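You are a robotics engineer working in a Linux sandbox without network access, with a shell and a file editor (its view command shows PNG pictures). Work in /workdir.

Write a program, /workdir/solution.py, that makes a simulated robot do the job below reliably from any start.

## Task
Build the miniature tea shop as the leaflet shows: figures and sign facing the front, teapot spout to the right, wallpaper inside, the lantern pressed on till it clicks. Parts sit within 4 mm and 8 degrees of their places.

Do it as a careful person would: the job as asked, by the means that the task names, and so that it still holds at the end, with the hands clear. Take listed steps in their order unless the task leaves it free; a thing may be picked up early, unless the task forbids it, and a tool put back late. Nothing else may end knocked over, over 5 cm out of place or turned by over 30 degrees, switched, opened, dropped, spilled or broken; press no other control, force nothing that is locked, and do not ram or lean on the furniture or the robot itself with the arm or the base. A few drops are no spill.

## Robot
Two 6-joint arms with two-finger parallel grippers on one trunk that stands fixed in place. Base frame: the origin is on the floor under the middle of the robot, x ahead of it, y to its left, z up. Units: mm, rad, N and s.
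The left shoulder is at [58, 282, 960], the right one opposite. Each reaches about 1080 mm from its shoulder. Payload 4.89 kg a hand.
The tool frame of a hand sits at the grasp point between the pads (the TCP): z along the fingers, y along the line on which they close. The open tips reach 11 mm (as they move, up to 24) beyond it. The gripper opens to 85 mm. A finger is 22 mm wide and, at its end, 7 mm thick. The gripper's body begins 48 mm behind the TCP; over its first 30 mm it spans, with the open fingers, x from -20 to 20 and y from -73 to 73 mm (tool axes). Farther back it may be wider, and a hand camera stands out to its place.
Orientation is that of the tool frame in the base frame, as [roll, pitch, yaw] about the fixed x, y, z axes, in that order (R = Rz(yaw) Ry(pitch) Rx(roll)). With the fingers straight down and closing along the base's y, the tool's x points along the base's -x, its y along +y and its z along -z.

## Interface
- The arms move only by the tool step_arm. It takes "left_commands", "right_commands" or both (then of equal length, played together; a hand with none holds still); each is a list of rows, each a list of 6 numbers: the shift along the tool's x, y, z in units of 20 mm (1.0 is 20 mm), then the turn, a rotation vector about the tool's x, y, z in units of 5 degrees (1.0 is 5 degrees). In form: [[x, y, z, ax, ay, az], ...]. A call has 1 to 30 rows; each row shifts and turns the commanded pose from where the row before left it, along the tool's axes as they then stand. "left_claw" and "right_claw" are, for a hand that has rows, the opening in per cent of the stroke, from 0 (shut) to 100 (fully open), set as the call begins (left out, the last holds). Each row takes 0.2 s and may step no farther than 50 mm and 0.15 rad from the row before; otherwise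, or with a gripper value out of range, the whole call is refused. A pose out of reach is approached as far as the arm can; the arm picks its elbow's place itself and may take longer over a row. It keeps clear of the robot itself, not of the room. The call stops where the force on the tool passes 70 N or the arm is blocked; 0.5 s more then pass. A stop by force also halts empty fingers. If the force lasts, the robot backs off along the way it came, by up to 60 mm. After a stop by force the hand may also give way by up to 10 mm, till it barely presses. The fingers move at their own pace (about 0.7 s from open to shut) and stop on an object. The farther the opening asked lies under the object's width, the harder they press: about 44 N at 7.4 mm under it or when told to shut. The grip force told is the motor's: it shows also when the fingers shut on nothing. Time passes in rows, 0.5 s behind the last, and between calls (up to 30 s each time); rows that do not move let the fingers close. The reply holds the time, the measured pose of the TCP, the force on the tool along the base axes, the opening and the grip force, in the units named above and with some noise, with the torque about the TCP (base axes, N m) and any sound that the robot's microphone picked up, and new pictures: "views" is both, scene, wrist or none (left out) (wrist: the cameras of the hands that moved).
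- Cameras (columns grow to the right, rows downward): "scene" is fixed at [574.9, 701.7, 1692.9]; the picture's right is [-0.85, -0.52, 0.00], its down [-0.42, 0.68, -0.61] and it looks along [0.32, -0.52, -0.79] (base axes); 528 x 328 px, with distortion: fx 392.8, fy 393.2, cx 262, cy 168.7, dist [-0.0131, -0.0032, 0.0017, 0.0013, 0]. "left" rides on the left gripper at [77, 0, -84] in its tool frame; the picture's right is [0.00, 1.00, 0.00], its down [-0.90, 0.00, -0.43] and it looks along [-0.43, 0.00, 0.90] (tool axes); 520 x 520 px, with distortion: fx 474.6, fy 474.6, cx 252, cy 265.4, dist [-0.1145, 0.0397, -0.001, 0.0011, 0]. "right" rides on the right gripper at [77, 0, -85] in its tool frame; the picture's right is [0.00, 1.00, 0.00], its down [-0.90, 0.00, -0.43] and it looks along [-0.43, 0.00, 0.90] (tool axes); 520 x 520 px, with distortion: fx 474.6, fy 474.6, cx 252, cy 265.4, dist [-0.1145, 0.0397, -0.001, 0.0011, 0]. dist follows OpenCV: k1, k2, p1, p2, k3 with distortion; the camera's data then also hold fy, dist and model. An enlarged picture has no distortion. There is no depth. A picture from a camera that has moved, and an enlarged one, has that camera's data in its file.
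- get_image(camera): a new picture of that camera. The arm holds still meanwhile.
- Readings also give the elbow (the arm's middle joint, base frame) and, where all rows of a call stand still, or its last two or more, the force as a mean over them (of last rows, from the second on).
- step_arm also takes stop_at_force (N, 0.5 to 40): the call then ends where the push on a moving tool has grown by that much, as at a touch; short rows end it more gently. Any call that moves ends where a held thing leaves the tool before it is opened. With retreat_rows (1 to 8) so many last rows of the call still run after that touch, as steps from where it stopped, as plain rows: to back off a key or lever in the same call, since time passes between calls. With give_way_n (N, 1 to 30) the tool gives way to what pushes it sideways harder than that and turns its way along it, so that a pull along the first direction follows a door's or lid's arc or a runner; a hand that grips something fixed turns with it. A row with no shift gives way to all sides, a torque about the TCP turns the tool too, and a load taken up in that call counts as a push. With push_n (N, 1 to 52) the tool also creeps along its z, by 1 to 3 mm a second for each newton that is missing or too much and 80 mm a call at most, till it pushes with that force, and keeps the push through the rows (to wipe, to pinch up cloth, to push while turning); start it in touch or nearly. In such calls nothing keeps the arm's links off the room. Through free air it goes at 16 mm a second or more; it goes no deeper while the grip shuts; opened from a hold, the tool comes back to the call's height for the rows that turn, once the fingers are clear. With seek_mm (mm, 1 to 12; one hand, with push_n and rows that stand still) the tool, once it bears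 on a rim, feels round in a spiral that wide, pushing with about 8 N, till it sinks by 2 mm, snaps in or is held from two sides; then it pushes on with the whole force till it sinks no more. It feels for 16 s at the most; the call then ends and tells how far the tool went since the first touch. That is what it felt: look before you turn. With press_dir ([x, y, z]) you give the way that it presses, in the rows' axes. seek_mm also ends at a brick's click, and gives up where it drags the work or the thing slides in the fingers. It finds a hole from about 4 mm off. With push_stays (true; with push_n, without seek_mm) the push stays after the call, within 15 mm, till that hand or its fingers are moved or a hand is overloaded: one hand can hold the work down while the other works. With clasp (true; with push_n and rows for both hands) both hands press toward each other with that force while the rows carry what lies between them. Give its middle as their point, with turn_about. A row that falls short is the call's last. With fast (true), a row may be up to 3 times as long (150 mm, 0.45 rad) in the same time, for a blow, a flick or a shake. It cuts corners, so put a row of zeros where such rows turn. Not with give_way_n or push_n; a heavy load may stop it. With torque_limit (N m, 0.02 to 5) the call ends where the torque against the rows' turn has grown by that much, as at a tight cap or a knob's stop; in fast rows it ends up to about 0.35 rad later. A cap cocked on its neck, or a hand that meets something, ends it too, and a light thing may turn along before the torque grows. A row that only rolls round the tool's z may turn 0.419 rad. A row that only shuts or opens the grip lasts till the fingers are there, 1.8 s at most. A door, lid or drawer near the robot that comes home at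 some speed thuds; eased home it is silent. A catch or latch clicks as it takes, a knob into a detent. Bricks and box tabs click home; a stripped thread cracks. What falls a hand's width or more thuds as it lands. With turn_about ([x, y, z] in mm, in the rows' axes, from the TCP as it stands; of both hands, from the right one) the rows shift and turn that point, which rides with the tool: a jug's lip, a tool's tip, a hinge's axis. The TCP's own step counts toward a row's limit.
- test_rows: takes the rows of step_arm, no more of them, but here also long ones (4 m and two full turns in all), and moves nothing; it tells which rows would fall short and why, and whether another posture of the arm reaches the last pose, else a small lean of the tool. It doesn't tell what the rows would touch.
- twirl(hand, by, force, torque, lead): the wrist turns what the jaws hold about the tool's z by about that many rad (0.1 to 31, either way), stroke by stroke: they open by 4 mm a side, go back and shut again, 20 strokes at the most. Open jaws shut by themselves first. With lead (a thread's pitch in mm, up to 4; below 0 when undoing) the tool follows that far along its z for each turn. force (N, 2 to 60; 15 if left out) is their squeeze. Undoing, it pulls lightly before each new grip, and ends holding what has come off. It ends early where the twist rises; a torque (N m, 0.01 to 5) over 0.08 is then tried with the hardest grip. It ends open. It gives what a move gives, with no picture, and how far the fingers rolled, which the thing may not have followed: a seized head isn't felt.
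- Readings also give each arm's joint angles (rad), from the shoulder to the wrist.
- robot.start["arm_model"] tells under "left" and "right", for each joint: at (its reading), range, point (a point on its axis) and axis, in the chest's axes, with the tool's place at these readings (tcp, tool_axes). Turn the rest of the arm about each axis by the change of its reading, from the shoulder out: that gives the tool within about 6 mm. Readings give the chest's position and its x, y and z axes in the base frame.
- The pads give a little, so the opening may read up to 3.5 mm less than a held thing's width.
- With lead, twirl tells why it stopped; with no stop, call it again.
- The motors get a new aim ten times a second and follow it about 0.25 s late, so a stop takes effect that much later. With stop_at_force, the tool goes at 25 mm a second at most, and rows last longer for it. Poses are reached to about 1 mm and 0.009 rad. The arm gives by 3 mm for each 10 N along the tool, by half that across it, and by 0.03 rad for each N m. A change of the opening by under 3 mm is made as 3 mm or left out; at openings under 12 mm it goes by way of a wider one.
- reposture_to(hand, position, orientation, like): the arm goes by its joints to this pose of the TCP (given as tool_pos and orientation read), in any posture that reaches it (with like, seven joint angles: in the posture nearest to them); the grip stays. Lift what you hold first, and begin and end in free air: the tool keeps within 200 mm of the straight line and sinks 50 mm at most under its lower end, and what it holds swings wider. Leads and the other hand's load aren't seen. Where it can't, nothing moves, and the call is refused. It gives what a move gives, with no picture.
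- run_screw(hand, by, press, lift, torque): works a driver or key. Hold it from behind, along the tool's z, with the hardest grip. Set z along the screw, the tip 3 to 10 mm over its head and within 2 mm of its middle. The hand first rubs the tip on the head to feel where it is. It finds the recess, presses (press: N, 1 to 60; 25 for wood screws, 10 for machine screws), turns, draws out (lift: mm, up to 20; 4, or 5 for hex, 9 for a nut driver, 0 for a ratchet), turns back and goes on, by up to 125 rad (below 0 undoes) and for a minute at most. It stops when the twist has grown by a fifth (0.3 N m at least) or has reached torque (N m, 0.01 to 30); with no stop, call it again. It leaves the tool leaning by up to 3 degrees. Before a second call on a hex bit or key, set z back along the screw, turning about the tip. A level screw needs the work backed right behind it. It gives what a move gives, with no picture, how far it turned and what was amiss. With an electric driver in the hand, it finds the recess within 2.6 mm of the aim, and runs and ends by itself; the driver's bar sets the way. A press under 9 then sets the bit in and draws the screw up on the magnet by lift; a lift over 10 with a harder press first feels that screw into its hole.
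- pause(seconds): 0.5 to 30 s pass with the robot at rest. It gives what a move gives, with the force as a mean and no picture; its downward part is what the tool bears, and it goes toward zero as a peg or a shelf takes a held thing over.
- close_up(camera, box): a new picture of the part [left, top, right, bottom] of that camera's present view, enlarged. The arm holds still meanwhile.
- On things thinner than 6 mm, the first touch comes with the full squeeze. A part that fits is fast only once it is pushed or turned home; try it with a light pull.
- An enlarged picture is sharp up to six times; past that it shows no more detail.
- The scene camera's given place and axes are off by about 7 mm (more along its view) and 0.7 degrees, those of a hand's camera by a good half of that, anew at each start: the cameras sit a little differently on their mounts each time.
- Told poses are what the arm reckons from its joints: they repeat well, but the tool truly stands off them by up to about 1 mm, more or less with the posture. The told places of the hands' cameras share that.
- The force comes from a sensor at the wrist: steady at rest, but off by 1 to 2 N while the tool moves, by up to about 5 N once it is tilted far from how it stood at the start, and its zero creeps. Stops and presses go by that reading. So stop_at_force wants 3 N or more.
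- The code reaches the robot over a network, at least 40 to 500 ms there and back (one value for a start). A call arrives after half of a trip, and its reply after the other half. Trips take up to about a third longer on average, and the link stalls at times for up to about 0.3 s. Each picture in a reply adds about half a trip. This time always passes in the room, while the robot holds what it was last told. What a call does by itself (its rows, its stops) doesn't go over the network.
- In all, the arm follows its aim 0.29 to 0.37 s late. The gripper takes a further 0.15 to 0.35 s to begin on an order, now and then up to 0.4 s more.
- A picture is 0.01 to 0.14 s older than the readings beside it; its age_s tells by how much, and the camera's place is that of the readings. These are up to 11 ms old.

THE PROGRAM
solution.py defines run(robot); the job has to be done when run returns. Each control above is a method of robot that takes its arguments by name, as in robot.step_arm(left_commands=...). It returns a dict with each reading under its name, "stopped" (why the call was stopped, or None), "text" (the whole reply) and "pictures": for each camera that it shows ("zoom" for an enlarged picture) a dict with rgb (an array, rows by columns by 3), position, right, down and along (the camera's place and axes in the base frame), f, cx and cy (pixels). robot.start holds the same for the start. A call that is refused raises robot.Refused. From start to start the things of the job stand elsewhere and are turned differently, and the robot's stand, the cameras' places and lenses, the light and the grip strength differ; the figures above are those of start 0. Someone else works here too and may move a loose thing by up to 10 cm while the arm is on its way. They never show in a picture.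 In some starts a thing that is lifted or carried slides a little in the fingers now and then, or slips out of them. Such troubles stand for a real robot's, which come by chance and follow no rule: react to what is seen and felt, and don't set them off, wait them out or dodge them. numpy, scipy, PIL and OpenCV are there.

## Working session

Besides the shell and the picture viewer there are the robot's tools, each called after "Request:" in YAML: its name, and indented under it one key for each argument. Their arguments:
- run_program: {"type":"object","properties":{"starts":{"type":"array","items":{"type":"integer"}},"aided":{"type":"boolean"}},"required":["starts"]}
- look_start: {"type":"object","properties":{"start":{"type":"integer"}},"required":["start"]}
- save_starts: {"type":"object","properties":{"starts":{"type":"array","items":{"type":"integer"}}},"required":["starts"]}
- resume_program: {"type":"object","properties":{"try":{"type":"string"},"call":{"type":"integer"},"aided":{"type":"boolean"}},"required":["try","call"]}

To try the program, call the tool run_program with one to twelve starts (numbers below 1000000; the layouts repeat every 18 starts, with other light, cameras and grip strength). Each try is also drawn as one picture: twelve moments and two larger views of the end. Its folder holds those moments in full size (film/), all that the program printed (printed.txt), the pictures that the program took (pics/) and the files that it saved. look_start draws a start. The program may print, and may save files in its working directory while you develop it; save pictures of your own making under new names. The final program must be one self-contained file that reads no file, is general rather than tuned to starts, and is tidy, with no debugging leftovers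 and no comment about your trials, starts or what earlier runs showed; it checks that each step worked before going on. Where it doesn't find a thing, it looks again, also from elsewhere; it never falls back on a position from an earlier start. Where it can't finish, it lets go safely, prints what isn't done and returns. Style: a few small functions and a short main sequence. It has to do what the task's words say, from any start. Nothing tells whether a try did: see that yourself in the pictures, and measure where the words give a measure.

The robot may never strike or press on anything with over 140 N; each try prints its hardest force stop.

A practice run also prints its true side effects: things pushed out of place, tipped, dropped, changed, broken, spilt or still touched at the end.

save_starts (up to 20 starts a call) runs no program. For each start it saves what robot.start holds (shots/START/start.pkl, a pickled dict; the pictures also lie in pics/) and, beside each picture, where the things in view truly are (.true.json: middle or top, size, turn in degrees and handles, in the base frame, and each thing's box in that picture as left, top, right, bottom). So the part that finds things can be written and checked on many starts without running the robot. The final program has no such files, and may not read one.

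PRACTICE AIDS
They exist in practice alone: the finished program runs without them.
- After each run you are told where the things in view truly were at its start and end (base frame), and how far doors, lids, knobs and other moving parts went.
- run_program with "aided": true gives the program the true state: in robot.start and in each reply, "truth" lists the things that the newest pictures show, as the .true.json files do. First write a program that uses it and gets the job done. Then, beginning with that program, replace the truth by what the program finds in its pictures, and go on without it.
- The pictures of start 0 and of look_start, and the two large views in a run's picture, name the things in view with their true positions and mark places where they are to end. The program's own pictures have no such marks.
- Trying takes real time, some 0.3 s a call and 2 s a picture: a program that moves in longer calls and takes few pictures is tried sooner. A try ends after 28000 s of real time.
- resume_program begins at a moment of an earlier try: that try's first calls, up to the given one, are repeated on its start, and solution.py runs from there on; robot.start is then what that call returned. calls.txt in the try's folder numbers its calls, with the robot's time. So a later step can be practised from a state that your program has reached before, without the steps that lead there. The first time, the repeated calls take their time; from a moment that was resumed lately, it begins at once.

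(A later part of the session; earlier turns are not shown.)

```bash
cd /workdir && cat src/20_vision.py src/25_search.py src/27_hunt.py
```

```text
# ---------------------------------------------------------------- vision

SIDE = 580  # of a straightened picture, px
AREA, CELL = ((560, 1180), (-700, 760)), 3.0  # the part of the table that is searched, and the search grid
CONVINCING, TRACED, PLAUSIBLE = 0.25, 0.21, 0.14  # the least merit to find a thing, a fallen one, to confirm it


def tone(rgb):
    """Two hues and the brightness, as logarithms, so that light and colour cast only add to them."""
    logs = np.log(np.asarray(rgb, np.float32) + 8)
    return logs @ np.float32([[1, 0, 0.13], [-1, -1, 0.13], [0, 1, 0.13]])


TONES = {name: tone(rgb) for name, rgb in COLOURS.items()}


def tip_reach(opening):
    """How far the finger tips stand beyond the TCP."""
    return np.sqrt(57 ** 2 - (opening / 2 - 5) ** 2) - 32.5


def finger_pieces(opening):
    half, tip = opening / 2, tip_reach(opening)
    pieces = []
    for side in (-1, 1):
        pieces += block('black', (-11, 11), (side * half, side * (half + 7.5)), (tip - 60, tip))
        pieces += block('black', (-8, 8), (side * half, side * (half + 14)), (tip - 60, tip - 5))
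        pieces += block('black', (-15, 15), (side * half, side * (half + 33)), (tip - 60, tip - 40))
    return pieces


class Eye:
    """What is learnt about a hand's camera: how it sits on its mount, and its colour cast."""

    def __init__(self):
        self.mount, self.cast = np.eye(4), np.zeros(3, np.float32)


class View:
    """A hand camera's picture without its distortion, with the places of the camera and the fingers."""

    def __init__(self, picture, eye, tool, opening):
        self.f = picture['f']
        lens = np.array([[self.f, 0, picture['cx']], [0, picture['fy'], picture['cy']], [0, 0, 1]])
        ideal = np.array([[self.f, 0, SIDE / 2], [0, self.f, SIDE / 2], [0, 0, 1]])
        u, v = cv2.initUndistortRectifyMap(lens, np.array(picture['dist'], float), None, ideal, (SIDE, SIDE),
                                           cv2.CV_32FC1)
        height, width = picture['rgb'].shape[:2]
        self.rgb = cv2.remap(picture['rgb'].astype(np.float32), u, v, cv2.INTER_LINEAR)
        self.shown = (u > 1) & (v > 1) & (u < width - 2) & (v < height - 2)
        self.raw_tones = tone(cv2.GaussianBlur(self.rgb, (0, 0), 0.8))
        self.told = np.eye(4)
        self.told[:3] = np.c_[picture['right'], picture['down'], picture['along'], picture['position']]
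        self.eye, self.tool, self.fingers = eye, tool, finger_pieces(opening)

    @property
    def camera(self):
        return self.told @ self.eye.mount

    def project(self, points, camera=None):
        camera = self.camera if camera is None else camera
        local = (np.asarray(points) - camera[:3, 3]) @ camera[:3, :3]
        return local[..., :2] / np.maximum(local[..., 2:], 1e-3) * self.f + SIDE / 2, local[..., 2]

    def pixels(self, points):
        """The rows and the columns at which points show."""
        u, v = np.moveaxis(self.project(points)[0].clip(0, SIDE - 1).astype(int), -1, 0)
        return v, u


def in_front(points, camera):
    """The corners of a box or a patch, cut off where it reaches round behind the camera."""
    depth = (points - camera[:3, 3]) @ camera[:3, 2] - 40
    ahead = depth > 0
    a, b = points[ahead, None], points[None, ~ahead]
    part = depth[ahead, None] / (depth[ahead, None] - depth[None, ~ahead])
    return np.vstack([points[ahead], (a + part[..., None] * (b - a)).reshape(-1, 3)])


def outlines(view, pieces, at, layer=0):
    """For each piece in view: its rank in painting, its outline in the picture and in space, and its tone."""
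    camera = view.camera
    eye, result, rank, top = camera[:3, 3], [], (layer, 0), np.inf
    for piece in pieces:
        points = apply(at, piece.points)
        if piece.normal is None:
            distances = np.linalg.norm(points - eye, axis=1)
            own = (layer, -(distances.max() if len(points) == 8 else distances.mean()))  # boxes bear other pieces
            rank, top = max(own, rank) if points[:, 2].min() > top - 2 else own, points[:, 2].max()
        elif at[:3, :3] @ piece.normal @ (eye - points[0]) <= 0:
            continue
        pixels, depth = view.project(points, camera)
        if len(points) <= 8 and depth.min() < 40 < depth.max():
            points = in_front(points, camera)
            pixels, depth = view.project(points, camera)
        if depth.min() > 10 and (pixels.max(0) > 0).all() and (pixels.min(0) < SIDE).all():
            hull = cv2.convexHull(pixels.astype(np.float32), returnPoints=False)[:, 0]
            result.append((rank, pixels[hull], points[hull], depth[hull], TONES[piece.colour]))
    return result


def scenery(view, things, behind=False):
    """Outlines of the fingers and of the things; behind tells that the fingers hide nothing that is sought."""
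    result = outlines(view, view.fingers, view.tool, -1 if behind else 1)
    for thing in things:
        result += outlines(view, thing.pieces, thing.at)
    return result


def sights_of(views, things, behind=False):
    return [(view, scenery(view, things, behind)) for view in views]


def paint(shapes):
    """A picture that holds the number of the foremost shape, or -1 for the table; and the tones by number."""
    labels = np.full((SIDE, SIDE), -1, np.int32)
    for i in sorted(range(len(shapes)), key=lambda i: shapes[i][0]):
        cv2.fillConvexPoly(labels, np.round(np.clip(shapes[i][1], -2e4, 2e4) * 16).astype(np.int32), i, shift=4)
    return labels, np.array([shape[4] for shape in shapes] + [TONES['table']])


def edge_marks(view, own, others):
    """Points on the visible edges of the own shapes, the edges' normals and the steps in tone across them."""
    labels, tones = paint(own + others)
    labels[~view.shown] = -2
    ends = [np.vstack([np.roll(np.c_[s[1], s[2], s[3], np.full(len(s[3]), i)], shift, 0) for i, s in enumerate(own)])
            for shift in (0, -1)]
    along = ends[1][:, :2] - ends[0][:, :2]
    length = np.linalg.norm(along, axis=1) + 1e-9
    run = np.cumsum(length)
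    spots = np.arange(1, run[-1], max(2.5, run[-1] / 2500))
    edge = np.searchsorted(run, spots)
    a, b, part = ends[0][edge], ends[1][edge], ((run[edge] - spots) / length[edge])[:, None]
    pixels = a[:, :2] * part + b[:, :2] * (1 - part)
    near = part / a[:, 5:6] / (part / a[:, 5:6] + (1 - part) / b[:, 5:6])
    points = a[:, 2:5] * near + b[:, 2:5] * (1 - near)
    normals = along[edge, ::-1] * (1, -1) / length[edge, None]
    inner, outer = (labels[tuple(np.clip(np.round(pixels + k * normals), 0, SIDE - 1).astype(int).T[::-1])]
                    for k in (-1.2, 2))
    steps = tones[inner] - tones[outer]
    keep = ((inner == a[:, 6]) & (outer > -2) & (np.linalg.norm(steps, axis=1) > 0.05)
            & (np.abs(pixels - SIDE / 2) < SIDE / 2 - 3).all(1))
    return points[keep], pixels[keep], normals[keep], steps[keep]


def edge_offsets(view, pixels, normals, steps, reach):
    """How far along each normal the picture has an edge of the expected kind; nan where it has none."""
    offsets = np.arange(-reach - 3, reach + 4)
    lines = pixels[:, None] + offsets[:, None] * normals[:, None]
    across = (normals[:, ::-1] * (1, -1))[:, None]
    rgb = sum(cv2.remap(view.rgb, (lines + k * across).astype(np.float32), None, cv2.INTER_LINEAR)
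              for k in (-1, 0, 1)) / 3
    slope = np.linalg.norm(gaussian_filter1d(rgb, 0.9, axis=1, order=1, mode='nearest'), axis=2)
    tones = tone(rgb)
    seen = tones[:, 1:-5] - tones[:, 5:-1]
    size = np.linalg.norm(steps, axis=1)[:, None]
    agreement = np.einsum('nkc,nc->nk', seen, steps) / size
    likeness = agreement / (np.linalg.norm(seen, axis=2) + 1e-6)
    before, here, after = slope[:, 2:-4], slope[:, 3:-3], slope[:, 4:-2]
    good = (here >= before) & (here > after) & (here > 1.2) & (likeness > 0.5) & (agreement > 0.2 * size)
    merit = good * np.minimum(agreement / size, 1) * likeness * np.exp(-0.7 * (offsets[3:-3] / reach) ** 2)
    best = (np.arange(len(pixels)), merit.argmax(1))
    fine = 0.5 * (before - after)[best] / np.minimum((before - 2 * here + after)[best], -1e-6)
    return np.where(merit[best] > 0, offsets[3:-3][best[1]] + fine, np.nan)


def match_edges(view, pieces, at, others, reach):
    """Model points, normals and the picture's edge points that belong to them; and how many were sought."""
    own = outlines(view, [piece for piece in pieces if not piece.vague], at)
    marks = edge_marks(view, own, others) if own else [[]]
    if not len(marks[0]):
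        return np.zeros((0, 3)), np.zeros((0, 2)), np.zeros((0, 2)), 0
    points, pixels, normals, steps = marks
    offsets = edge_offsets(view, pixels, normals, steps, reach)
    hit = ~np.isnan(offsets)
    return apply(inv(at), points[hit]), normals[hit], (pixels + offsets[:, None] * normals)[hit], len(hit)


def misses(view, matches, at, camera=None):
    points, normals, found, _ = matches
    return ((view.project(apply(at, points), camera)[0] - found) * normals).sum(1)


def fit(sights, pieces, at, freedom, pivot=None):
    """Moves a model onto the edges in the sights, pairs of a view and the other outlines in it.

    freedom tells how far it is likely to be off along and about the axes of pivot.
    Returns the place, the share of the model's edges that were found, and their number.
    """
    pivot, freedom = at if pivot is None else pivot, np.asarray(freedom, float)
    rest, change = inv(pivot) @ at, np.zeros(6)
    for reach in (11, 6, 3, 2):
        matches = [match_edges(view, pieces, pivot @ twist(change) @ rest, others, reach) for view, others in sights]

        def errors(six):
            moved = pivot @ twist(six) @ rest
            return np.concatenate([misses(view, m, moved) for (view, _), m in zip(sights, matches)])

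        error = errors(change)
        slopes = np.array([(errors(change + 0.01 * unit) - error) / 0.01 for unit in np.eye(6)]).T * freedom
        scaled, start = np.zeros(6), change / np.maximum(freedom, 1e-9)
        for width in np.array([1, 0.6, 0.4, 0.3, 0.25, 0.25]) * reach:
            weights = 0.25 / (width ** 2 + (error + slopes @ scaled) ** 2) ** 2 * width ** 2
            scaled = -np.linalg.solve(slopes.T * weights @ slopes + np.eye(6), slopes.T * weights @ error + start)
        change = change + scaled * freedom
    found = int((np.abs(errors(change)) < 1.2).sum())
    return pivot @ twist(change) @ rest, found / max(sum(m[3] for m in matches), 1), found


def colour_share(sights, pieces, at):
    """The share of a model's visible pixels that have about the expected colour."""
    agreement = [np.zeros(1)]
    for view, others in sights:
        own = outlines(view, pieces, at)
        labels, tones = paint(own + others)
        mine = (labels >= 0) & (labels < len(own)) & view.shown
        expected = tones[labels[mine]]
        play = 0.12 + 0.4 * np.linalg.norm(expected - TONES['table'], axis=1)
        agreement.append(np.exp(-((view.raw_tones[mine] - view.eye.cast - expected) ** 2).sum(1) / play ** 2))
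    return np.concatenate(agreement).mean()


@dataclass
class Fit:
    """Where a model fits, how well (0 to 1), and on how many edge points."""
    at: np.ndarray
    merit: float
    count: int


def fit_upright(sights, thing, at, play=10.0):
    """Fits a thing that may have been shifted and turned, but neither raised nor tilted."""
    turn = 0 if SYMMETRY[thing.kind] == 0 else 1.5 * play
    at, share, count = fit(sights, thing.pieces, at, (play, play, 0, 0, 0, turn), upright(at, at[2, 3]))
    colours = 0.5 if thing.fallen else colour_share(sights, thing.pieces, at)  # they differ with the light on a face
    return Fit(at, share * colours * min(count / 25, 1), count)


def table_map(sights, colours, height):
    """The table from above at this height: positive where the colours show, negative where the table does."""
    grid = np.array([[CELL, 0, AREA[0][0]], [0, CELL, AREA[1][0]], [0, 0, TABLE + height], [0, 0, 1]])
    size = tuple(int((high - low) / CELL) for low, high in AREA)
    total = 0
    for view, others in sights:
        tones = view.raw_tones - view.eye.cast
        width = np.clip(0.6 * np.linalg.norm(TONES[colours[0]] - TONES['table']), 0.1, 0.3)
        likeness = [np.exp(-((tones - TONES[name]) ** 2).sum(2) / width ** 2) for name in ('table', *colours)]
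        clear = cv2.erode((view.shown & (paint(others)[0] < 0)).astype(np.float32), np.ones((15, 15)))
        lens = np.array([[view.f, 0, SIDE / 2], [0, view.f, SIDE / 2], [0, 0, 1]])
        total += cv2.warpPerspective(np.dstack([(np.max(likeness[1:], 0) - likeness[0]) * clear, clear]),
                                     lens @ inv(view.camera)[:3] @ grid, size,
                                     flags=cv2.INTER_LINEAR | cv2.WARP_INVERSE_MAP)
    return total[..., 0] / np.maximum(total[..., 1], 1)


def candidates(sights, kind, count):
    """The likeliest places of a kind of thing, by the colour and the outline of its top."""
    colours, height, *half = TOPS[kind]
    evidence = table_map(sights, colours, height)
    rim = 6 + half[0] / 15
    span = int((np.hypot(half[0], half[-1]) + rim) / CELL) + 2
    x, y = np.meshgrid(*[np.arange(-span, span + 1) * CELL] * 2)
    yaws, scores = np.arange(0, 180, 250 / half[0]) if len(half) == 2 else [0], []
    for yaw in yaws:
        c, s = np.cos(np.radians(yaw)), np.sin(np.radians(yaw))
        outside = (np.maximum(abs(c * x + s * y) - half[0], abs(c * y - s * x) - half[1]) if len(half) == 2
                   else np.hypot(x, y) - half[0])
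        inner, outer = outside < 0, (outside >= 0) & (outside < rim)
        scores.append(cv2.filter2D(evidence, -1, inner / inner.sum() - 0.7 * outer / outer.sum(),
                                   borderType=cv2.BORDER_CONSTANT))
    best, which, places = np.max(scores, 0), np.argmax(scores, 0), []
    for _ in range(count):
        row, column = np.unravel_index(best.argmax(), best.shape)
        places.append(place(AREA[0][0] + column * CELL, AREA[1][0] + row * CELL, TABLE - FOOT.get(kind, 0),
                            yaws[which[row, column]]))
        cv2.circle(best, (int(column), int(row)), int(max(half[-1] / 2, 25) / CELL), -9, -1)
    return places


def best_of(fits):
    return max(fits, key=lambda found: found.merit * found.count)


def fit_any_way_round(sights, thing, *places):
    """The best fit at these places, over the ways in which the thing may be turned."""
    oblong = len(TOPS[thing.kind]) == 4
    turns = [0] if SYMMETRY[thing.kind] < 360 else range(0, 360, 180 if oblong else 30)
    back = 60 if thing.kind == 'full rack' else 0  # a full rack is spotted by its long wall
    return best_of(fit_upright(sights, thing, at @ place(yaw=turn) @ place(shift, -back))
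                   for at, turn, shift in product(places, turns, (0, -12, 12) if oblong else (0,)))


def detect(views, sought, known):
    """Seeks things on the table among the known ones, and gives each that it finds its place."""
    sights, fits, kinds = sights_of(views, known), [], [thing.kind for thing in sought]
    for kind in sorted(set(kinds)):
        for at in candidates(sights, kind, 2 + kinds.count(kind)):
            fits.append((kind, fit_any_way_round(sights, Thing(kind), at)))
    for kind, found in sorted(fits, key=lambda entry: -entry[1].merit):
        taken = any(np.linalg.norm((thing.at - found.at)[:2, 3]) < 20 for thing in known + sought if thing.known)
        waiting = [thing for thing in sought if thing.kind == kind and not thing.known]
        if found.merit > CONVINCING and waiting and not taken:
            waiting[0].at = found.at


def spot_floor(views):
    """The floor's place in the one view that shows it best, since the views may still disagree; or None."""
    found = best_of(fit_any_way_round([sight], Thing('floor'), *candidates([sight], 'floor', 2))
                    for sight in sights_of(views, []))
    return found.at if found.merit > CONVINCING else None


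def learn_cast(eye, views):
    """The table fills most of these views, and its colour is known."""
    eye.cast = np.median(np.vstack([view.raw_tones[view.shown][::7] for view in views]), 0) - TONES['table']


def learn_mount(eye, views, floor, offsets=(0,)):
    """Finds how the camera sits from views of the chequered floor, which may show off by the offsets.

    Returns the floor's place.
    """
    pieces, matched = MODELS['floor'], []
    starts = [floor @ place(x, y) for x, y in product(offsets, repeat=2)]
    for view in views:
        sights = sights_of([view], [])
        at, share, _ = max((fit(sights, pieces, start, (8, 8, 5, 1, 1, 2)) for start in starts), key=lambda f: f[2])
        if share > 0.6:
            matched.append((view, match_edges(view, pieces, at, sights[0][1], 2)))
    if len(matched) < 3:
        raise Trouble('the floor does not show well enough to check the camera')

    def errors(values):
        at = floor @ place(*values[6:9], values[9])
        return np.concatenate([misses(view, m, at, view.told @ twist(values[:6])) for view, m in matched]
                              + [values[:9] / (1, 1, 1, 0.2, 0.2, 0.2, 99, 99, 0.05)])

    values = least_squares(errors, least_squares(errors, np.zeros(10)).x, loss='soft_l1', f_scale=0.4).x
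    eye.mount = twist(values[:6])
    return floor @ place(*values[6:8], 0, values[9])


# ---------------------------------------------------------------- finding what has fallen

@lru_cache(None)
def skin(kind, count):
    """Points spread over a model's surface, their normals, the names of their colours, and the area of each."""
    hulls = [(piece.colour, ConvexHull(piece.points)) for piece in MODELS[kind] if not piece.normal]
    corners = np.vstack([hull.points[hull.simplices] for _, hull in hulls])
    areas = np.cumsum(np.linalg.norm(np.cross(*(corners[:, 1:] - corners[:, :1]).transpose(1, 0, 2)), axis=1))
    chosen = np.searchsorted(areas, (np.arange(count) + 0.5) * areas[-1] / count)
    points = np.einsum('nk,nkc->nc', np.random.default_rng(0).dirichlet((1, 1, 1), count), corners[chosen])
    normals = np.vstack([hull.equations[:, :3] for _, hull in hulls])[chosen]
    colours = np.array([colour for colour, hull in hulls for _ in hull.simplices], object)[chosen]
    for piece in (piece for piece in MODELS[kind] if piece.normal):
        inside = (points > piece.points.min(0) - 0.6) & (points < piece.points.max(0) + 0.6)
        colours[inside.all(1) & (normals @ piece.normal > 0.9)] = piece.colour
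    return points, normals, colours, areas[-1] / count / 2


def novelty(view, known, colours, area):
    """For each colour a picture: positive where it shows unexpectedly, negative where bare ground shows."""
    def likeness(tones, hue, shade):
        return np.exp(-(((smooth - tones) / (hue, hue, shade)) ** 2).sum(2))

    smooth = cv2.medianBlur(view.raw_tones, 5)
    labels, tones = paint(scenery(view, known))
    ground = paint(outlines(view, patch('table', (600, 1060), area[1] + (-50, 50), (TABLE,), None), place()))[0] >= 0
    wanted, expected = view.shown & (ground | (labels >= 0)), tones[labels]
    for same in [wanted & (expected[..., 2] == value) for value in np.unique(expected[wanted, 2])]:
        expected[same] = np.median(smooth[same], 0)
    odd = cv2.morphologyEx(1 - likeness(expected, 0.045, 0.5), cv2.MORPH_OPEN, np.ones((5, 5)))
    bare = paint(scenery(view, [thing for thing in known if thing.kind not in FOOT]))[0] < 0
    return wanted * np.array([odd * likeness(TONES[colour] + view.eye.cast, 0.25, 0.5) * (0.4 + 0.6 * bare)
                              - 1.5 * (1 - odd) * bare for colour in colours])


def likely_places(views, kind, known, area):
    """Places in an area, turned any way, at which a kind of thing would explain what is new in the views."""
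    random, middle, terrain = np.random.default_rng(0), middle_of(kind), Terrain(known)
    points, normals, colours, _ = skin(kind, 130)
    names, layer = np.unique(colours, return_inverse=True)
    maps, points = [novelty(view, known, names, area) for view in views], points - middle

    def scores(turns, centres):
        spots, facing = (np.float32(v @ turns.as_matrix().transpose(0, 2, 1)) for v in (points, normals))
        centres[:, 2] = np.maximum(centres[:, 2], TABLE - spots[..., 2].min(1))
        spots += centres[:, None]
        total = -((terrain.heights(spots)[0] - spots[..., 2]) / 12).clip(0, 1).sum(1)
        for view, evidence in zip(views, maps):
            toward = view.camera[:3, 3] - centres
            weights = (facing @ np.float32(toward / np.linalg.norm(toward, axis=1)[:, None])[..., None])[..., 0]
            total += (evidence[(layer, *view.pixels(spots))] * weights.clip(0)).sum(1)
        return total

    turns = Rotation.random(30000, random)
    centres = random.uniform(*np.vstack([area, (TABLE, TABLE + 160)]).T, (400000, 3))
    shown = sum(evidence.max(0)[view.pixels(centres)] for view, evidence in zip(views, maps))
    centres = centres[np.argsort(-shown)[np.geomspace(100, len(centres), len(turns)).astype(int) - 100]]
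    best = np.argsort(-scores(turns, centres))
    for spread in np.geomspace(25, 1.5, 14):
        top = np.abs(turns[best].as_matrix()[:, 2]).argmax(1)
        best = np.concatenate([best[top == axis][:int(6 + 4 * spread)] for axis in range(3)])
        changes = random.normal(0, spread, (len(best), 40, 6)) * random.uniform(0.2, 1, (len(best), 40, 1))
        changes[:, 0] = 0
        parents, changes = np.repeat(best, 40), changes.reshape(-1, 6)
        turns = Rotation.from_rotvec(1.5 * changes[:, 3:], degrees=True) * turns[parents]
        centres = centres[parents] + changes[:, :3]
        merits = scores(turns, centres).reshape(-1, 40)
        best = (merits.argmax(1) + 40 * np.arange(len(merits)))[np.argsort(-merits.max(1))]
    return [twist(np.r_[centres[i], turns[i].as_rotvec(degrees=True)]) @ place(*-middle) for i in best]


def fit_fallen(views, kind, known, area, *guesses):
    """The best fit in an area, or at a guess, for a thing that may lie or lean in any way."""
    sights, middle, starts = sights_of(views, known), place(*middle_of(kind)), []
    for at in (*guesses, *likely_places(views, kind, known, area)):
        for flip in (place(), place(yaw=180), place(pitch=180), place(roll=180)):
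            start = at @ middle @ flip
            if len(starts) < 32 and all(np.linalg.norm(untwist(inv(other) @ start)) > 10 for other in starts):
                starts.append(start)
    return best_of(fit_freely(sights, kind, start @ inv(middle), 8) for start in starts)


def fit_freely(sights, kind, at, play):
    turn = 0 if SYMMETRY[kind] == 0 else play
    at, share, count = fit(sights, MODELS[kind], at, (play,) * 5 + (turn,), at @ place(*middle_of(kind)))
    return Fit(at, 0.5 * share * min(count / 25, 1), count)
```

```bash
cd /workdir && cat src/30_arm.py src/40_plan.py src/45_rescue.py
```

```text
# ---------------------------------------------------------------- arms

DOWN = place(pitch=180)
STROKE = 85.0
STILL = [0.0] * 6


def hand_pose(x, y, z, yaw, tilt, roll=0.0):
    """Fingers down and camera toward -x, then tilted about the closing line (tips toward +x), then turned."""
    return place(x, y, z, yaw, -tilt, roll) @ DOWN


def posture(side, poses):
    """For tool poses: the spare reach, the wrist's bend, the last joint's angle, the bearing, the forearm's end."""
    mirror = np.array([1, side, 1])
    axes = poses[:, :3, :3] * mirror * mirror[:, None]
    wrist = poses[:, :3, 3] * mirror - (60, 420, 960) - 242 * axes[:, :, 2]
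    bearing = np.arctan2(wrist[:, 1], wrist[:, 0]) + np.arcsin(134 / np.hypot(wrist[:, 0], wrist[:, 1]).clip(134))
    ahead = np.c_[np.cos(bearing), np.sin(bearing), 0 * bearing]
    link = np.cross(axes[:, :, 2], np.cross((0, 0, 1), ahead))
    bend = np.linalg.norm(link, axis=1)
    link /= bend[:, None]
    end = wrist - 100 * link
    roll = np.arctan2(-(link * axes[:, :, 1]).sum(1), -(link * axes[:, :, 0]).sum(1))
    out = (end * ahead).sum(1)
    return 817 - np.hypot(out, end[:, 2]), bend, roll, bearing, np.c_[420 + out * ahead[:, 1], 960 + end[:, 2]]


class Arm:
    def __init__(self, robot, name):
        self.robot, self.name, self.side = robot, name, 1 if name == 'left' else -1
        self.eye, self.reply, self.base = Eye(), robot.start, np.array([60.0, 420.0 * self.side])
        self.aim, self.heard = self.tool, []
        self.swing = 640.0  # how far to its side the forearm may go, since the table may stand by a wall

    def reading(self, name):
        return np.array(self.reply[f'{self.name}_{name}'], float)

    @property
    def tool(self):
        roll, pitch, yaw = np.degrees(self.reading('orientation'))
        return place(*self.reading('tool_pos'), yaw, pitch, roll)

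    @property
    def opening(self):
        return float(self.reading('opening'))

    def distance(self, pose):
        return np.linalg.norm((self.tool - pose)[:3, 3])

    def reaches(self, poses, spare=8.0, roll_limit=2.92):
        reach, bend, roll, _, end = posture(self.side, poses)
        return ((reach > spare) & (reach < 600) & (bend > 0.35) & (np.abs(roll) < roll_limit)
                & (end[:, 0] < self.swing) & (end[:, 1] > TABLE + 115))

    def send(self, rows, opening=None, **options):
        """Plays the rows. Returns why they were stopped, or None."""
        if opening is not None:
            options[f'{self.name}_claw'] = float(np.clip(100 * opening / STROKE, 0, 100))
        for first in range(0, len(rows), 30):
            self.reply = self.robot.step_arm(**{f'{self.name}_commands': rows[first:first + 30]}, **options)
            self.heard += [line for line in self.reply['text'].splitlines() if 'heard' in line]
            if self.reply['stopped']:
                break
        return self.reply['stopped']

    def follow(self, poses, **options):
        poses = [self.aim] + list(poses)
        rows = [(untwist(inv(a) @ b) / (20, 20, 20, 5, 5, 5)).tolist() for a, b in zip(poses, poses[1:])]
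        stopped = self.send(rows + [STILL], **options)
        astray = self.distance(poses[-1]) > 5 or np.linalg.norm(untwist(inv(self.tool) @ poses[-1])[3:]) > 1
        self.aim = self.tool if stopped or astray else poses[-1]
        return stopped

    def coordinates(self, pose):
        """The arguments of hand_pose, with the yaw counted as far round as the last joint has to turn."""
        roll, pitch, yaw = Rotation.from_matrix((pose @ DOWN)[:3, :3]).as_euler('xyz', degrees=True)
        _, _, last, bearing, _ = posture(self.side, pose[None])
        about = self.side * np.degrees(last + bearing)[0]
        return np.r_[pose[:3, 3], about + wrap(yaw - about), -pitch, roll]

    def path(self, corners, step):
        """Poses along straight lines between poses, drawn in toward the shoulder where the reach ends."""
        corners, poses = [self.coordinates(corner) for corner in corners], []
        for a, b in zip(corners, corners[1:]):
            count = int(max(np.linalg.norm((b - a)[:3]) / step, np.linalg.norm((b - a)[3:]) / 7)) + 1
            poses += [hand_pose(*point) for point in np.linspace(a, b, count + 1)[1:]]
        poses = np.array(poses)
        for _ in range(3):
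            inward = self.base - poses[:, :2, 3]
            lack = (3 - posture(self.side, poses)[0]).clip(0)
            poses[:, :2, 3] += inward * (lack / np.linalg.norm(inward, axis=1))[:, None]
        return poses

    def go(self, goal, step=30.0, **options):
        return self.follow(self.path([self.aim, goal], step), **options)

    def settle(self, goal, points=((0, 0, 0),), tolerance=0.6, tries=3):
        """Nudges the hand until the points, given in the tool's frame, are as near as that to where they belong."""
        for _ in range(tries):
            if np.linalg.norm(apply(self.tool, points) - apply(goal, points), axis=1).max() < tolerance:
                break
            self.aim = goal @ twist(0.6 * untwist(inv(goal) @ self.tool))
            self.go(goal)

    def lift(self, height, **options):
        return self.go(backed(self.aim, height), **options)

    def press(self, force, **options):
        """Pushes straight down."""
        self.send([STILL] * 4, push_n=force, press_dir=(-self.aim[2, :3]).tolist(), **options)
        self.aim = self.tool

    def grip(self, opening):
        self.send([STILL] * 3, opening)

    def look(self):
        picture = self.robot.get_image(camera=self.name)['pictures'][self.name]
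        return View(picture, self.eye, self.tool, self.opening)


# ---------------------------------------------------------------- planning

HOVER = 60.0  # how far over a grip or a seat the hand stops to look
ROOM = ((200, 1400), (-900, 1000))  # the part of the room that the height map covers
CAMERA, SIGHT = np.array([77, 0, -84.5]), np.array([-0.43, 0, 0.903])  # in the tool's frame
TILTS = (0, 12, -12, 20, -20, 28, -28, 35, -35, 42, -42)


@dataclass
class Hold:
    """A way to hold a thing: its width there, the pads' contact in it, and how far from the tips that lies."""
    width: float
    z: float
    depth: float
    yaws: tuple = tuple(range(0, 360, 10))
    spots: tuple = ((0, 0),)
    lowest: float = 2.5  # the least height of the pads
    cost: float = 0.0


ALONG, ACROSS = (0, 180), (90, 270)  # yaws at which the fingers close along a thing's y, and along its x


def near(yaws, spread):
    return tuple((yaw + turn) % 360 for turn in sorted(range(-spread, spread + 1, 10), key=abs) for yaw in yaws)


def head_holds(z):
    return [Hold(36, z, 8, near(ACROSS, 20)), Hold(36, z, 8, near(ACROSS, 50), cost=1)]


ROUGH = 6  # the cost of a hold that serves only to bring a thing nearer
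HOLDS = {
    'urn': [Hold(30, 30, 12)], 'cat': head_holds(38), 'rabbit': head_holds(38), 'frog': head_holds(37),
    'dresser': [Hold(52, 58, 14, ACROSS), Hold(24, 58, 14, ALONG)],
    'counter': [Hold(32, 26, 8, ALONG, tuple((x, 0) for x in (0, -30, 30, -36, 36, -42, 42))),
                Hold(8, 36, 4, spots=((-38, 0), (38, 0)), lowest=32.5, cost=ROUGH)],
    'cake': [Hold(26, 10, 7)], 'stool': [Hold(26, 10, 7)], 'table': [Hold(44, 32, 8)],
    'teapot': [Hold(24, 10, 7, near(ALONG, 10)), Hold(24, 10, 7, near(ALONG, 40), cost=1)],
    'plant pot': [Hold(32, 20, 8)], 'lamp post': [Hold(17, 65, 10)], 'bush': [Hold(34, 9, 6)],
    'lantern': [Hold(28, 11, 7)], 'sign': [Hold(5, 32, 14, ALONG)],
    'long wall': [Hold(8, 104, 19, ALONG, tuple((x, 0) for x in range(-40, 41, 20)))],
    'short wall': [Hold(8, 110, 19, ALONG), Hold(8, 120, 14, ALONG, cost=2.5)],
    'awning': [Hold(52, 6, 4.5, ALONG, lowest=2)],
    'floor': [Hold(8, 6, 4.5, ALONG, ((0, 6),), 2), Hold(40, 6, 4.5, ACROSS, ((0, 6),), 2, cost=0.3)]}


@dataclass
class Plan:
    """Who takes a thing how, and where it goes; grip is the tool's place in the thing's frame."""
    cost: float
    arm: Arm
    width: float
    grip: np.ndarray
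    goal: np.ndarray
    endwise: bool = False

    def away(self, pose, distance):
        """A tool's place drawn away from the thing: upward, or if endwise along the fingers."""
        return pose @ place(z=-distance) if self.endwise else backed(pose, distance)


@lru_cache(None)
def grips(kind):
    """For each hold of a kind: its width, and the tool's places in the thing's frame with their costs."""
    result = []
    for hold in HOLDS[kind]:
        tip, poses, costs = tip_reach(hold.width), [], []
        for spot, yaw, tilt in product(hold.spots, hold.yaws, TILTS):
            pose = hand_pose(*spot, hold.z, yaw, tilt) @ place(-np.clip(tilt / 5, -6, 6), 0, hold.depth - tip)
            poses.append(raised(pose, max(0, hold.lowest - apply(pose, [(-11, 0, tip), (11, 0, tip)])[:, 2].min())))
            costs.append(hold.cost + abs(spot[0]) / 60 + (tilt / 32) ** 2 + 0.3 * (tilt > 0))
        result.append((hold.width, np.array(poses), np.array(costs)))
    return result


def crust(xs, ys, zs, step):
    """Points on the faces of a box."""
    grid = np.array(list(product(*(np.linspace(*ends, int(abs(ends[1] - ends[0]) / step) + 2)
                                   for ends in (xs, ys, zs)))))
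    return grid[np.isin(grid[:, 0], xs) | np.isin(grid[:, 2], zs[1:])]


@lru_cache(None)
def hand_points(opening):
    """Points on the fingers, the gripper, its camera and the wrist, in the tool's frame."""
    half, tip = opening / 2, tip_reach(opening)
    finger = np.vstack([crust((-11, 11), (half, half + 7), (tip - 37, tip), 6),
                        crust((-7, 7), (half + 10, half + 13), (tip - 37, tip - 6), 7),
                        crust((-14, 14), (half, half + 32), (tip - 52, tip - 41), 8),
                        crust((-14, 14), (half + 24, half + 44), (-78, tip - 56), 9)])
    return np.vstack([finger, finger * (1, -1, 1), crust((-20, 20), (-40, 40), (-100, -48), 10),
                      crust((-54, -29), (-18, 18), (-122, -85), 10), crust((62, 100), (-24, 24), (-119, -83), 10),
                      *(ring(radius, z, count=20) for radius, z in ((40, -103), (42, -135), (48, -170), (75, -242)))])


def footprint(thing):
    return outline_of(apply(thing.at, corners_of(thing.kind))[:, :2])


def foot_of(kind):
    """The ends of a thing's foot, or its middle if it is round."""
    half = 0 if SYMMETRY[kind] == 0 else corners_of(kind)[:, 0].max()
    return np.array([(-half, 0, 0), (half, 0, 0)])


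def footprint_shift(thing, goal):
    """How far a thing's corners are from where they would be at the goal."""
    return np.linalg.norm(apply(thing.at, corners_of(thing.kind)) - apply(goal, corners_of(thing.kind)), axis=1).max()


def stages(start, goal, count):
    """Level places from start to goal."""
    turn = wrap(yaw_of(goal) - yaw_of(start))
    return [place(*part * (goal - start)[:2, 3]) @ start @ place(yaw=part * turn) for part in np.linspace(0, 1, count)]


def swept(slab, goal, margin):
    return outline_of(*(footprint(Thing(slab.kind, at)) for at in stages(slab.at, goal, 4)), margin=margin)


def outline_of(*polygons, margin=0.0):
    """The convex outline around the polygons."""
    points = np.vstack(polygons)[:, None] + ring(margin, 0, count=12 if margin else 1)[:, :2]
    return cv2.convexHull(points.reshape(-1, 2).astype(np.float32))[:, 0]


def overlap(a, b):
    return cv2.intersectConvexConvex(a, b)[0] > 0


def distance_to(polygon, point):
    """Negative inside."""
    return -cv2.pointPolygonTest(polygon, (float(point[0]), float(point[1])), True)


@lru_cache(None)
def cage(kind):
    """Points on the edges of the box round a kind of thing."""
    ends = np.array([corners_of(kind).min(0), corners_of(kind).max(0)])
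    grid = np.array(list(product(*(np.linspace(a, b, int((b - a) / 8) + 2) for a, b in ends.T))))
    return grid[(grid[:, None] == ends).sum((1, 2)) >= 2]


class Terrain:
    """The height of what stands on the table, widened by several margins.

    If wary, it allows for a loose part anywhere, and for a leaflet that stands well forward.
    """
    MARGINS = (1, 2, 4, 14)

    def __init__(self, things, wary=False):
        self.corner = np.array(ROOM)[:, 0]
        heights = np.full(np.ptp(ROOM, axis=1)[::-1], TABLE, np.float32)
        heights += (2.5 * (np.arange(*ROOM[0]) - (1040 if wary else 1115))).clip(0, 280)  # the leaflet
        bodies = [apply(thing.at, piece.points) for thing in things for piece in thing.pieces if not piece.normal]
        for points in sorted(bodies, key=lambda points: points[:, 2].max()):
            hull = cv2.convexHull(np.round((points[:, :2] - self.corner) * 16).astype(np.int32))
            cv2.fillConvexPoly(heights, hull, float(points[:, 2].max()), shift=4)
        heights = heights.clip(TABLE + 75 * wary)
        self.maps = [cv2.dilate(heights, cv2.getStructuringElement(cv2.MORPH_ELLIPSE, (2 * margin + 1,) * 2))
                     for margin in self.MARGINS]

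    def heights(self, spots):
        x, y = (np.clip(spots[..., i] - low + 0.5, 0, high - low - 1).astype(int) for i, (low, high) in enumerate(ROOM))
        return np.array([heights[y, x] for heights in self.maps])

    def depths(self, poses, points):
        """For each margin and pose: how deep the points dip into the terrain."""
        spots = points @ poses[:, :3, :3].transpose(0, 2, 1) + poses[:, None, :3, 3]
        return (self.heights(spots) - spots[..., 2]).max(2)

    def costs(self, arm, poses, openings, rise=HOVER):
        """The cost of each tool pose: infinite where the arm does not reach or the hand has no room."""
        costs, able = np.full(len(poses), np.inf), arm.reaches(poses) & arm.reaches(raised(poses, rise))
        if able.any():
            tight = self.depths(poses[able], np.vstack([hand_points(opening) for opening in openings])) > -1
            spare = posture(arm.side, raised(poses[able], rise))[0]
            costs[able] = np.where(tight[0], np.inf, 1.5 * tight[1] + 0.7 * tight[2] + (30 - spare).clip(0) / 40)
        return costs


def best_plan(arms, thing, goal, before, after, rise=HOVER):
    """The cheapest way to take a thing from its place to the goal in one grip, or None."""
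    plans, symmetry = [], SYMMETRY[thing.kind]
    for arm, (width, poses, costs) in product(arms, grips(thing.kind)):
        taking = costs + before.costs(arm, thing.at @ poses, (width + 12,))
        if np.isinf(taking).all():
            continue
        goals = [goal, goal @ place(yaw=180)] if symmetry == 180 else [goal]
        for end in goals:
            putting = after.costs(arm, end @ poses, (width, width + 8), rise)
            partners = np.arange(len(poses))
            if symmetry == 0:
                alike = np.abs(poses[:, None, 2] - poses[None, :, 2]).max(2) < 1e-6
                partners = np.where(alike, putting, np.inf).argmin(1)
                putting = np.where(alike, putting, np.inf).min(1)
            best = np.argmin(taking + putting)
            plans.append(Plan((taking + putting)[best], arm, width, poses[best],
                              end @ poses[partners[best]] @ inv(poses[best])))
    return min((plan for plan in plans if plan.cost < np.inf), key=lambda plan: plan.cost, default=None)


def reach_cost(arm, kind, *places):
    """The cost of the best grip that serves at and over all these places of a thing, by the arm's reach alone."""
    best = np.inf
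    for _, poses, costs in grips(kind):
        able = [arm.reaches(raised(at @ poses, rise), 18, 2.8) for at in places for rise in (0, HOVER)]
        best = min(best, costs[np.all(able, 0)].min(initial=np.inf))
    return best


def viewing_distance(kind):
    return 150 + 2 * np.linalg.norm(np.ptp(corners_of(kind), axis=0)) ** 0.85


def viewpoint(arm, target, distance, yaws, tilts, terrain):
    """The first pose with these tilts and yaws from which the arm's camera looks at the target, or None."""
    aim = place(*-(CAMERA + distance * SIGHT))
    poses = np.array([hand_pose(*target, yaw, tilt) @ aim for tilt in tilts for yaw in yaws])
    able = arm.reaches(poses, 15) & (terrain.depths(poses, hand_points(60))[-1] < -15)
    return poses[able.argmax()] if able.any() else None


# ---------------------------------------------------------------- picking up what has fallen

BOXES = {'dresser': (52, 24, 73), 'counter': (110, 30, 31), 'long wall': (260, 8, 126), 'short wall': (68, 8, 126),
         'sign': (90, 5, 44), 'awning': (276, 52, 10)}
SLOTS = {'long wall': [(0, 60)], 'short wall': [(x, 60) for x in (-60, 0, 60)], 'sign': [(-70, 0), (70, 0), (0, 60)]}
SECOND_HOLDS = {'table': [(28, 5)], 'lamp post': [(11, 45)], 'rabbit': [(30, 9)], 'cat': [(30, 9)], 'frog': [(30, 9)]}
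LYING = (place(pitch=90), place(pitch=-90), place(roll=90), place(roll=-90))


@lru_cache(None)
def free_grips(kind):
    """Like grips, but from all round the thing."""
    pairs = [(width, [(0, 0, z)], [place(yaw=yaw) for yaw in range(0, 180, 10)], list(product((0, -7, 7), (7, 3.5))))
             for width, z in [(HOLDS[kind][0].width, HOLDS[kind][0].z)] + SECOND_HOLDS.get(kind, [])]
    if kind in BOXES:
        pairs, size = [], np.array(BOXES[kind])
        for axis, frame in enumerate((place(yaw=90), place(), place(roll=90))):
            offsets = (size / 2 - 14).clip(0) * (np.arange(3) != axis)
            spots = sorted(set(product(*np.outer(offsets, (-1, 0, 1)) + [[0], [0], [size[2] / 2]])))
            if size[axis] < 75:
                pairs.append((size[axis], spots, [frame], [(0, z) for z in (14, 9, *np.arange(6, -11, -0.8))]))
    result = []
    for width, spots, frames, tips in pairs:
        turns = np.array([frame @ hand_pose(0, 0, 0, yaw, tilt) for frame in frames for yaw in ALONG
                          for tilt in range(0, 360, 15)])
        poses = [place(*spot) @ turns @ place(x, 0, z - tip_reach(width)) for spot in spots for x, z in tips]
        costs = [np.linalg.norm(spot - middle_of(kind)) / 100 + abs(x) / 10 for spot in spots for x, _ in tips]
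        result.append((width, np.vstack(poses), np.repeat(costs, len(turns))))
    return result


def contact_costs(kind, poses, width):
    """The less of a thing the pads touch the higher; infinite where it would meet another part of the hand."""
    points, _, _, area = skin(kind, 6000)
    x, y, z = ((points - poses[:, None, :3, 3]) @ poses[:, :3, :3]).transpose(2, 0, 1)
    behind = tip_reach(width) - z
    inside = (np.abs(x) < 11) & (behind > 0)
    touched = area * np.minimum(*((inside & (side * y > width / 2 - 1.5)).sum(1) for side in (-1, 1)))
    clash = (behind > np.where(np.abs(x) < 24, 45, 90)) & (np.abs(x) < 105) | inside & (np.abs(y) > width / 2 + 1.5)
    return np.where(clash.any(1) | (touched < 12), np.inf, 80 / touched.clip(1))


def slant_costs(poses):
    """The hand should point down, with its camera on the upper side and its pads upright."""
    camera, roll, down = poses[:, 2, 0], poses[:, 2, 1], -poses[:, 2, 2]
    costs = np.where(camera > 0, 2, 4) * camera ** 2 + 4 * roll ** 2
    return np.where(down > 0.45, costs, np.inf)


def endwise_costs(terrain, arm, poses, openings):
    return np.max([terrain.costs(arm, poses @ place(z=-back), openings) for back in (0, HOVER / 2, HOVER)], 0)


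def pickups(arms, thing, terrain):
    """For each arm and width: the grips that it has room for on a fallen thing, and their costs."""
    result = []
    for arm, (width, poses, costs) in product(arms, free_grips(thing.kind)):
        costs = costs + slant_costs(thing.at @ poses)
        able = costs < np.inf
        costs[able] += endwise_costs(terrain, arm, thing.at @ poses[able], (width, width + 12))
        able = costs < np.inf
        result.append((arm, width, poses[able], costs[able] + contact_costs(thing.kind, poses[able], width)))
    return result


def turning_plan(options, goals, terrain):
    """The cheapest way to put a thing at one of the goals, which have the same side up, by the pickups; or None."""
    plans = []
    for arm, width, poses, costs in options if len(goals) else []:
        costs = costs + slant_costs(goals[0] @ poses) + 199 * np.abs((goals[0] @ poses)[:, 2, 1])
        chosen = [i for i in np.argsort(costs)[:40] if costs[i] < 20]
        for rank, goal in enumerate(goals if chosen else []):
            total = costs[chosen] + endwise_costs(terrain, arm, goal @ poses[chosen], (width, width + 8))
            plans.append(Plan(total.min() + rank / len(goals), arm, width, poses[chosen][total.argmin()], goal, True))
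    return min((plan for plan in plans if plan.cost < np.inf), key=lambda plan: plan.cost, default=None)


def shoving_plan(arms, thing, others):
    """The arm, its place to begin at and the shift that push a fallen thing to where it is easiest to pick up."""
    before, terrain, best = Terrain(others + [thing]), Terrain(others), (np.inf, None)
    turns = np.array([hand_pose(0, 0, 0, yaw, tilt) @ place(z=-tip_reach(0))
                      for yaw in range(0, 360, 15) for tilt in TILTS])
    turns[:, 2, 3] += 2 + 11 * np.abs(turns[:, 2, 0])
    x, y, _ = thing.at[:3, np.abs(thing.at[2, :3]).argmin()]
    level = place(*thing.middle[:2], 0, np.degrees(np.arctan2(y, x)))
    for bearing, distance in product(range(0, 360, 30), (25, 60, 110, 170)):
        frame = level @ place(yaw=bearing)
        shifts = np.array([frame @ place(x) @ inv(frame) for x in np.linspace(0, distance, 8)])
        depths = terrain.depths(shifts @ thing.at, cage(thing.kind))[0]
        if depths.max() > max(depths[0], 0) + 2 or (shifts[-1] @ frame)[0, 3] < AREA[0][0] + 120:
            continue
        x, y, z = apply(inv(frame) @ thing.at, skin(thing.kind, 6000)[0]).T
        rear = x[np.abs(y) < 8].min()
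        height = max(TABLE, z[(np.abs(y) < 8) & (x < rear + 4)].min())
        starts = frame @ place(rear - 22, 0, height) @ turns
        options = pickups(arms, Thing(thing.kind, shifts[-1] @ thing.at), terrain)
        ease = min(costs.min(initial=np.inf) for *_, costs in options) + distance / 100
        for arm in arms if ease < best[0] else []:
            costs = np.max([before.costs(arm, starts, (0,))] + [terrain.costs(arm, s @ starts, (0,)) for s in shifts], 0)
            costs += ease + slant_costs(starts)
            if costs.min() < best[0]:
                best = (costs.min(), (arm, starts[costs.argmin()], shifts[-1]))
    if not best[1]:
        raise Trouble(f'there is no way to get at the {thing.kind}')
    return best[1]


def resting(kind, attitude):
    """A thing in that attitude, set on the origin."""
    corners = apply(attitude, corners_of(kind))
    return place(*-(corners.min(0) + corners.max(0))[:2] / 2, -corners[:, 2].min()) @ attitude
```

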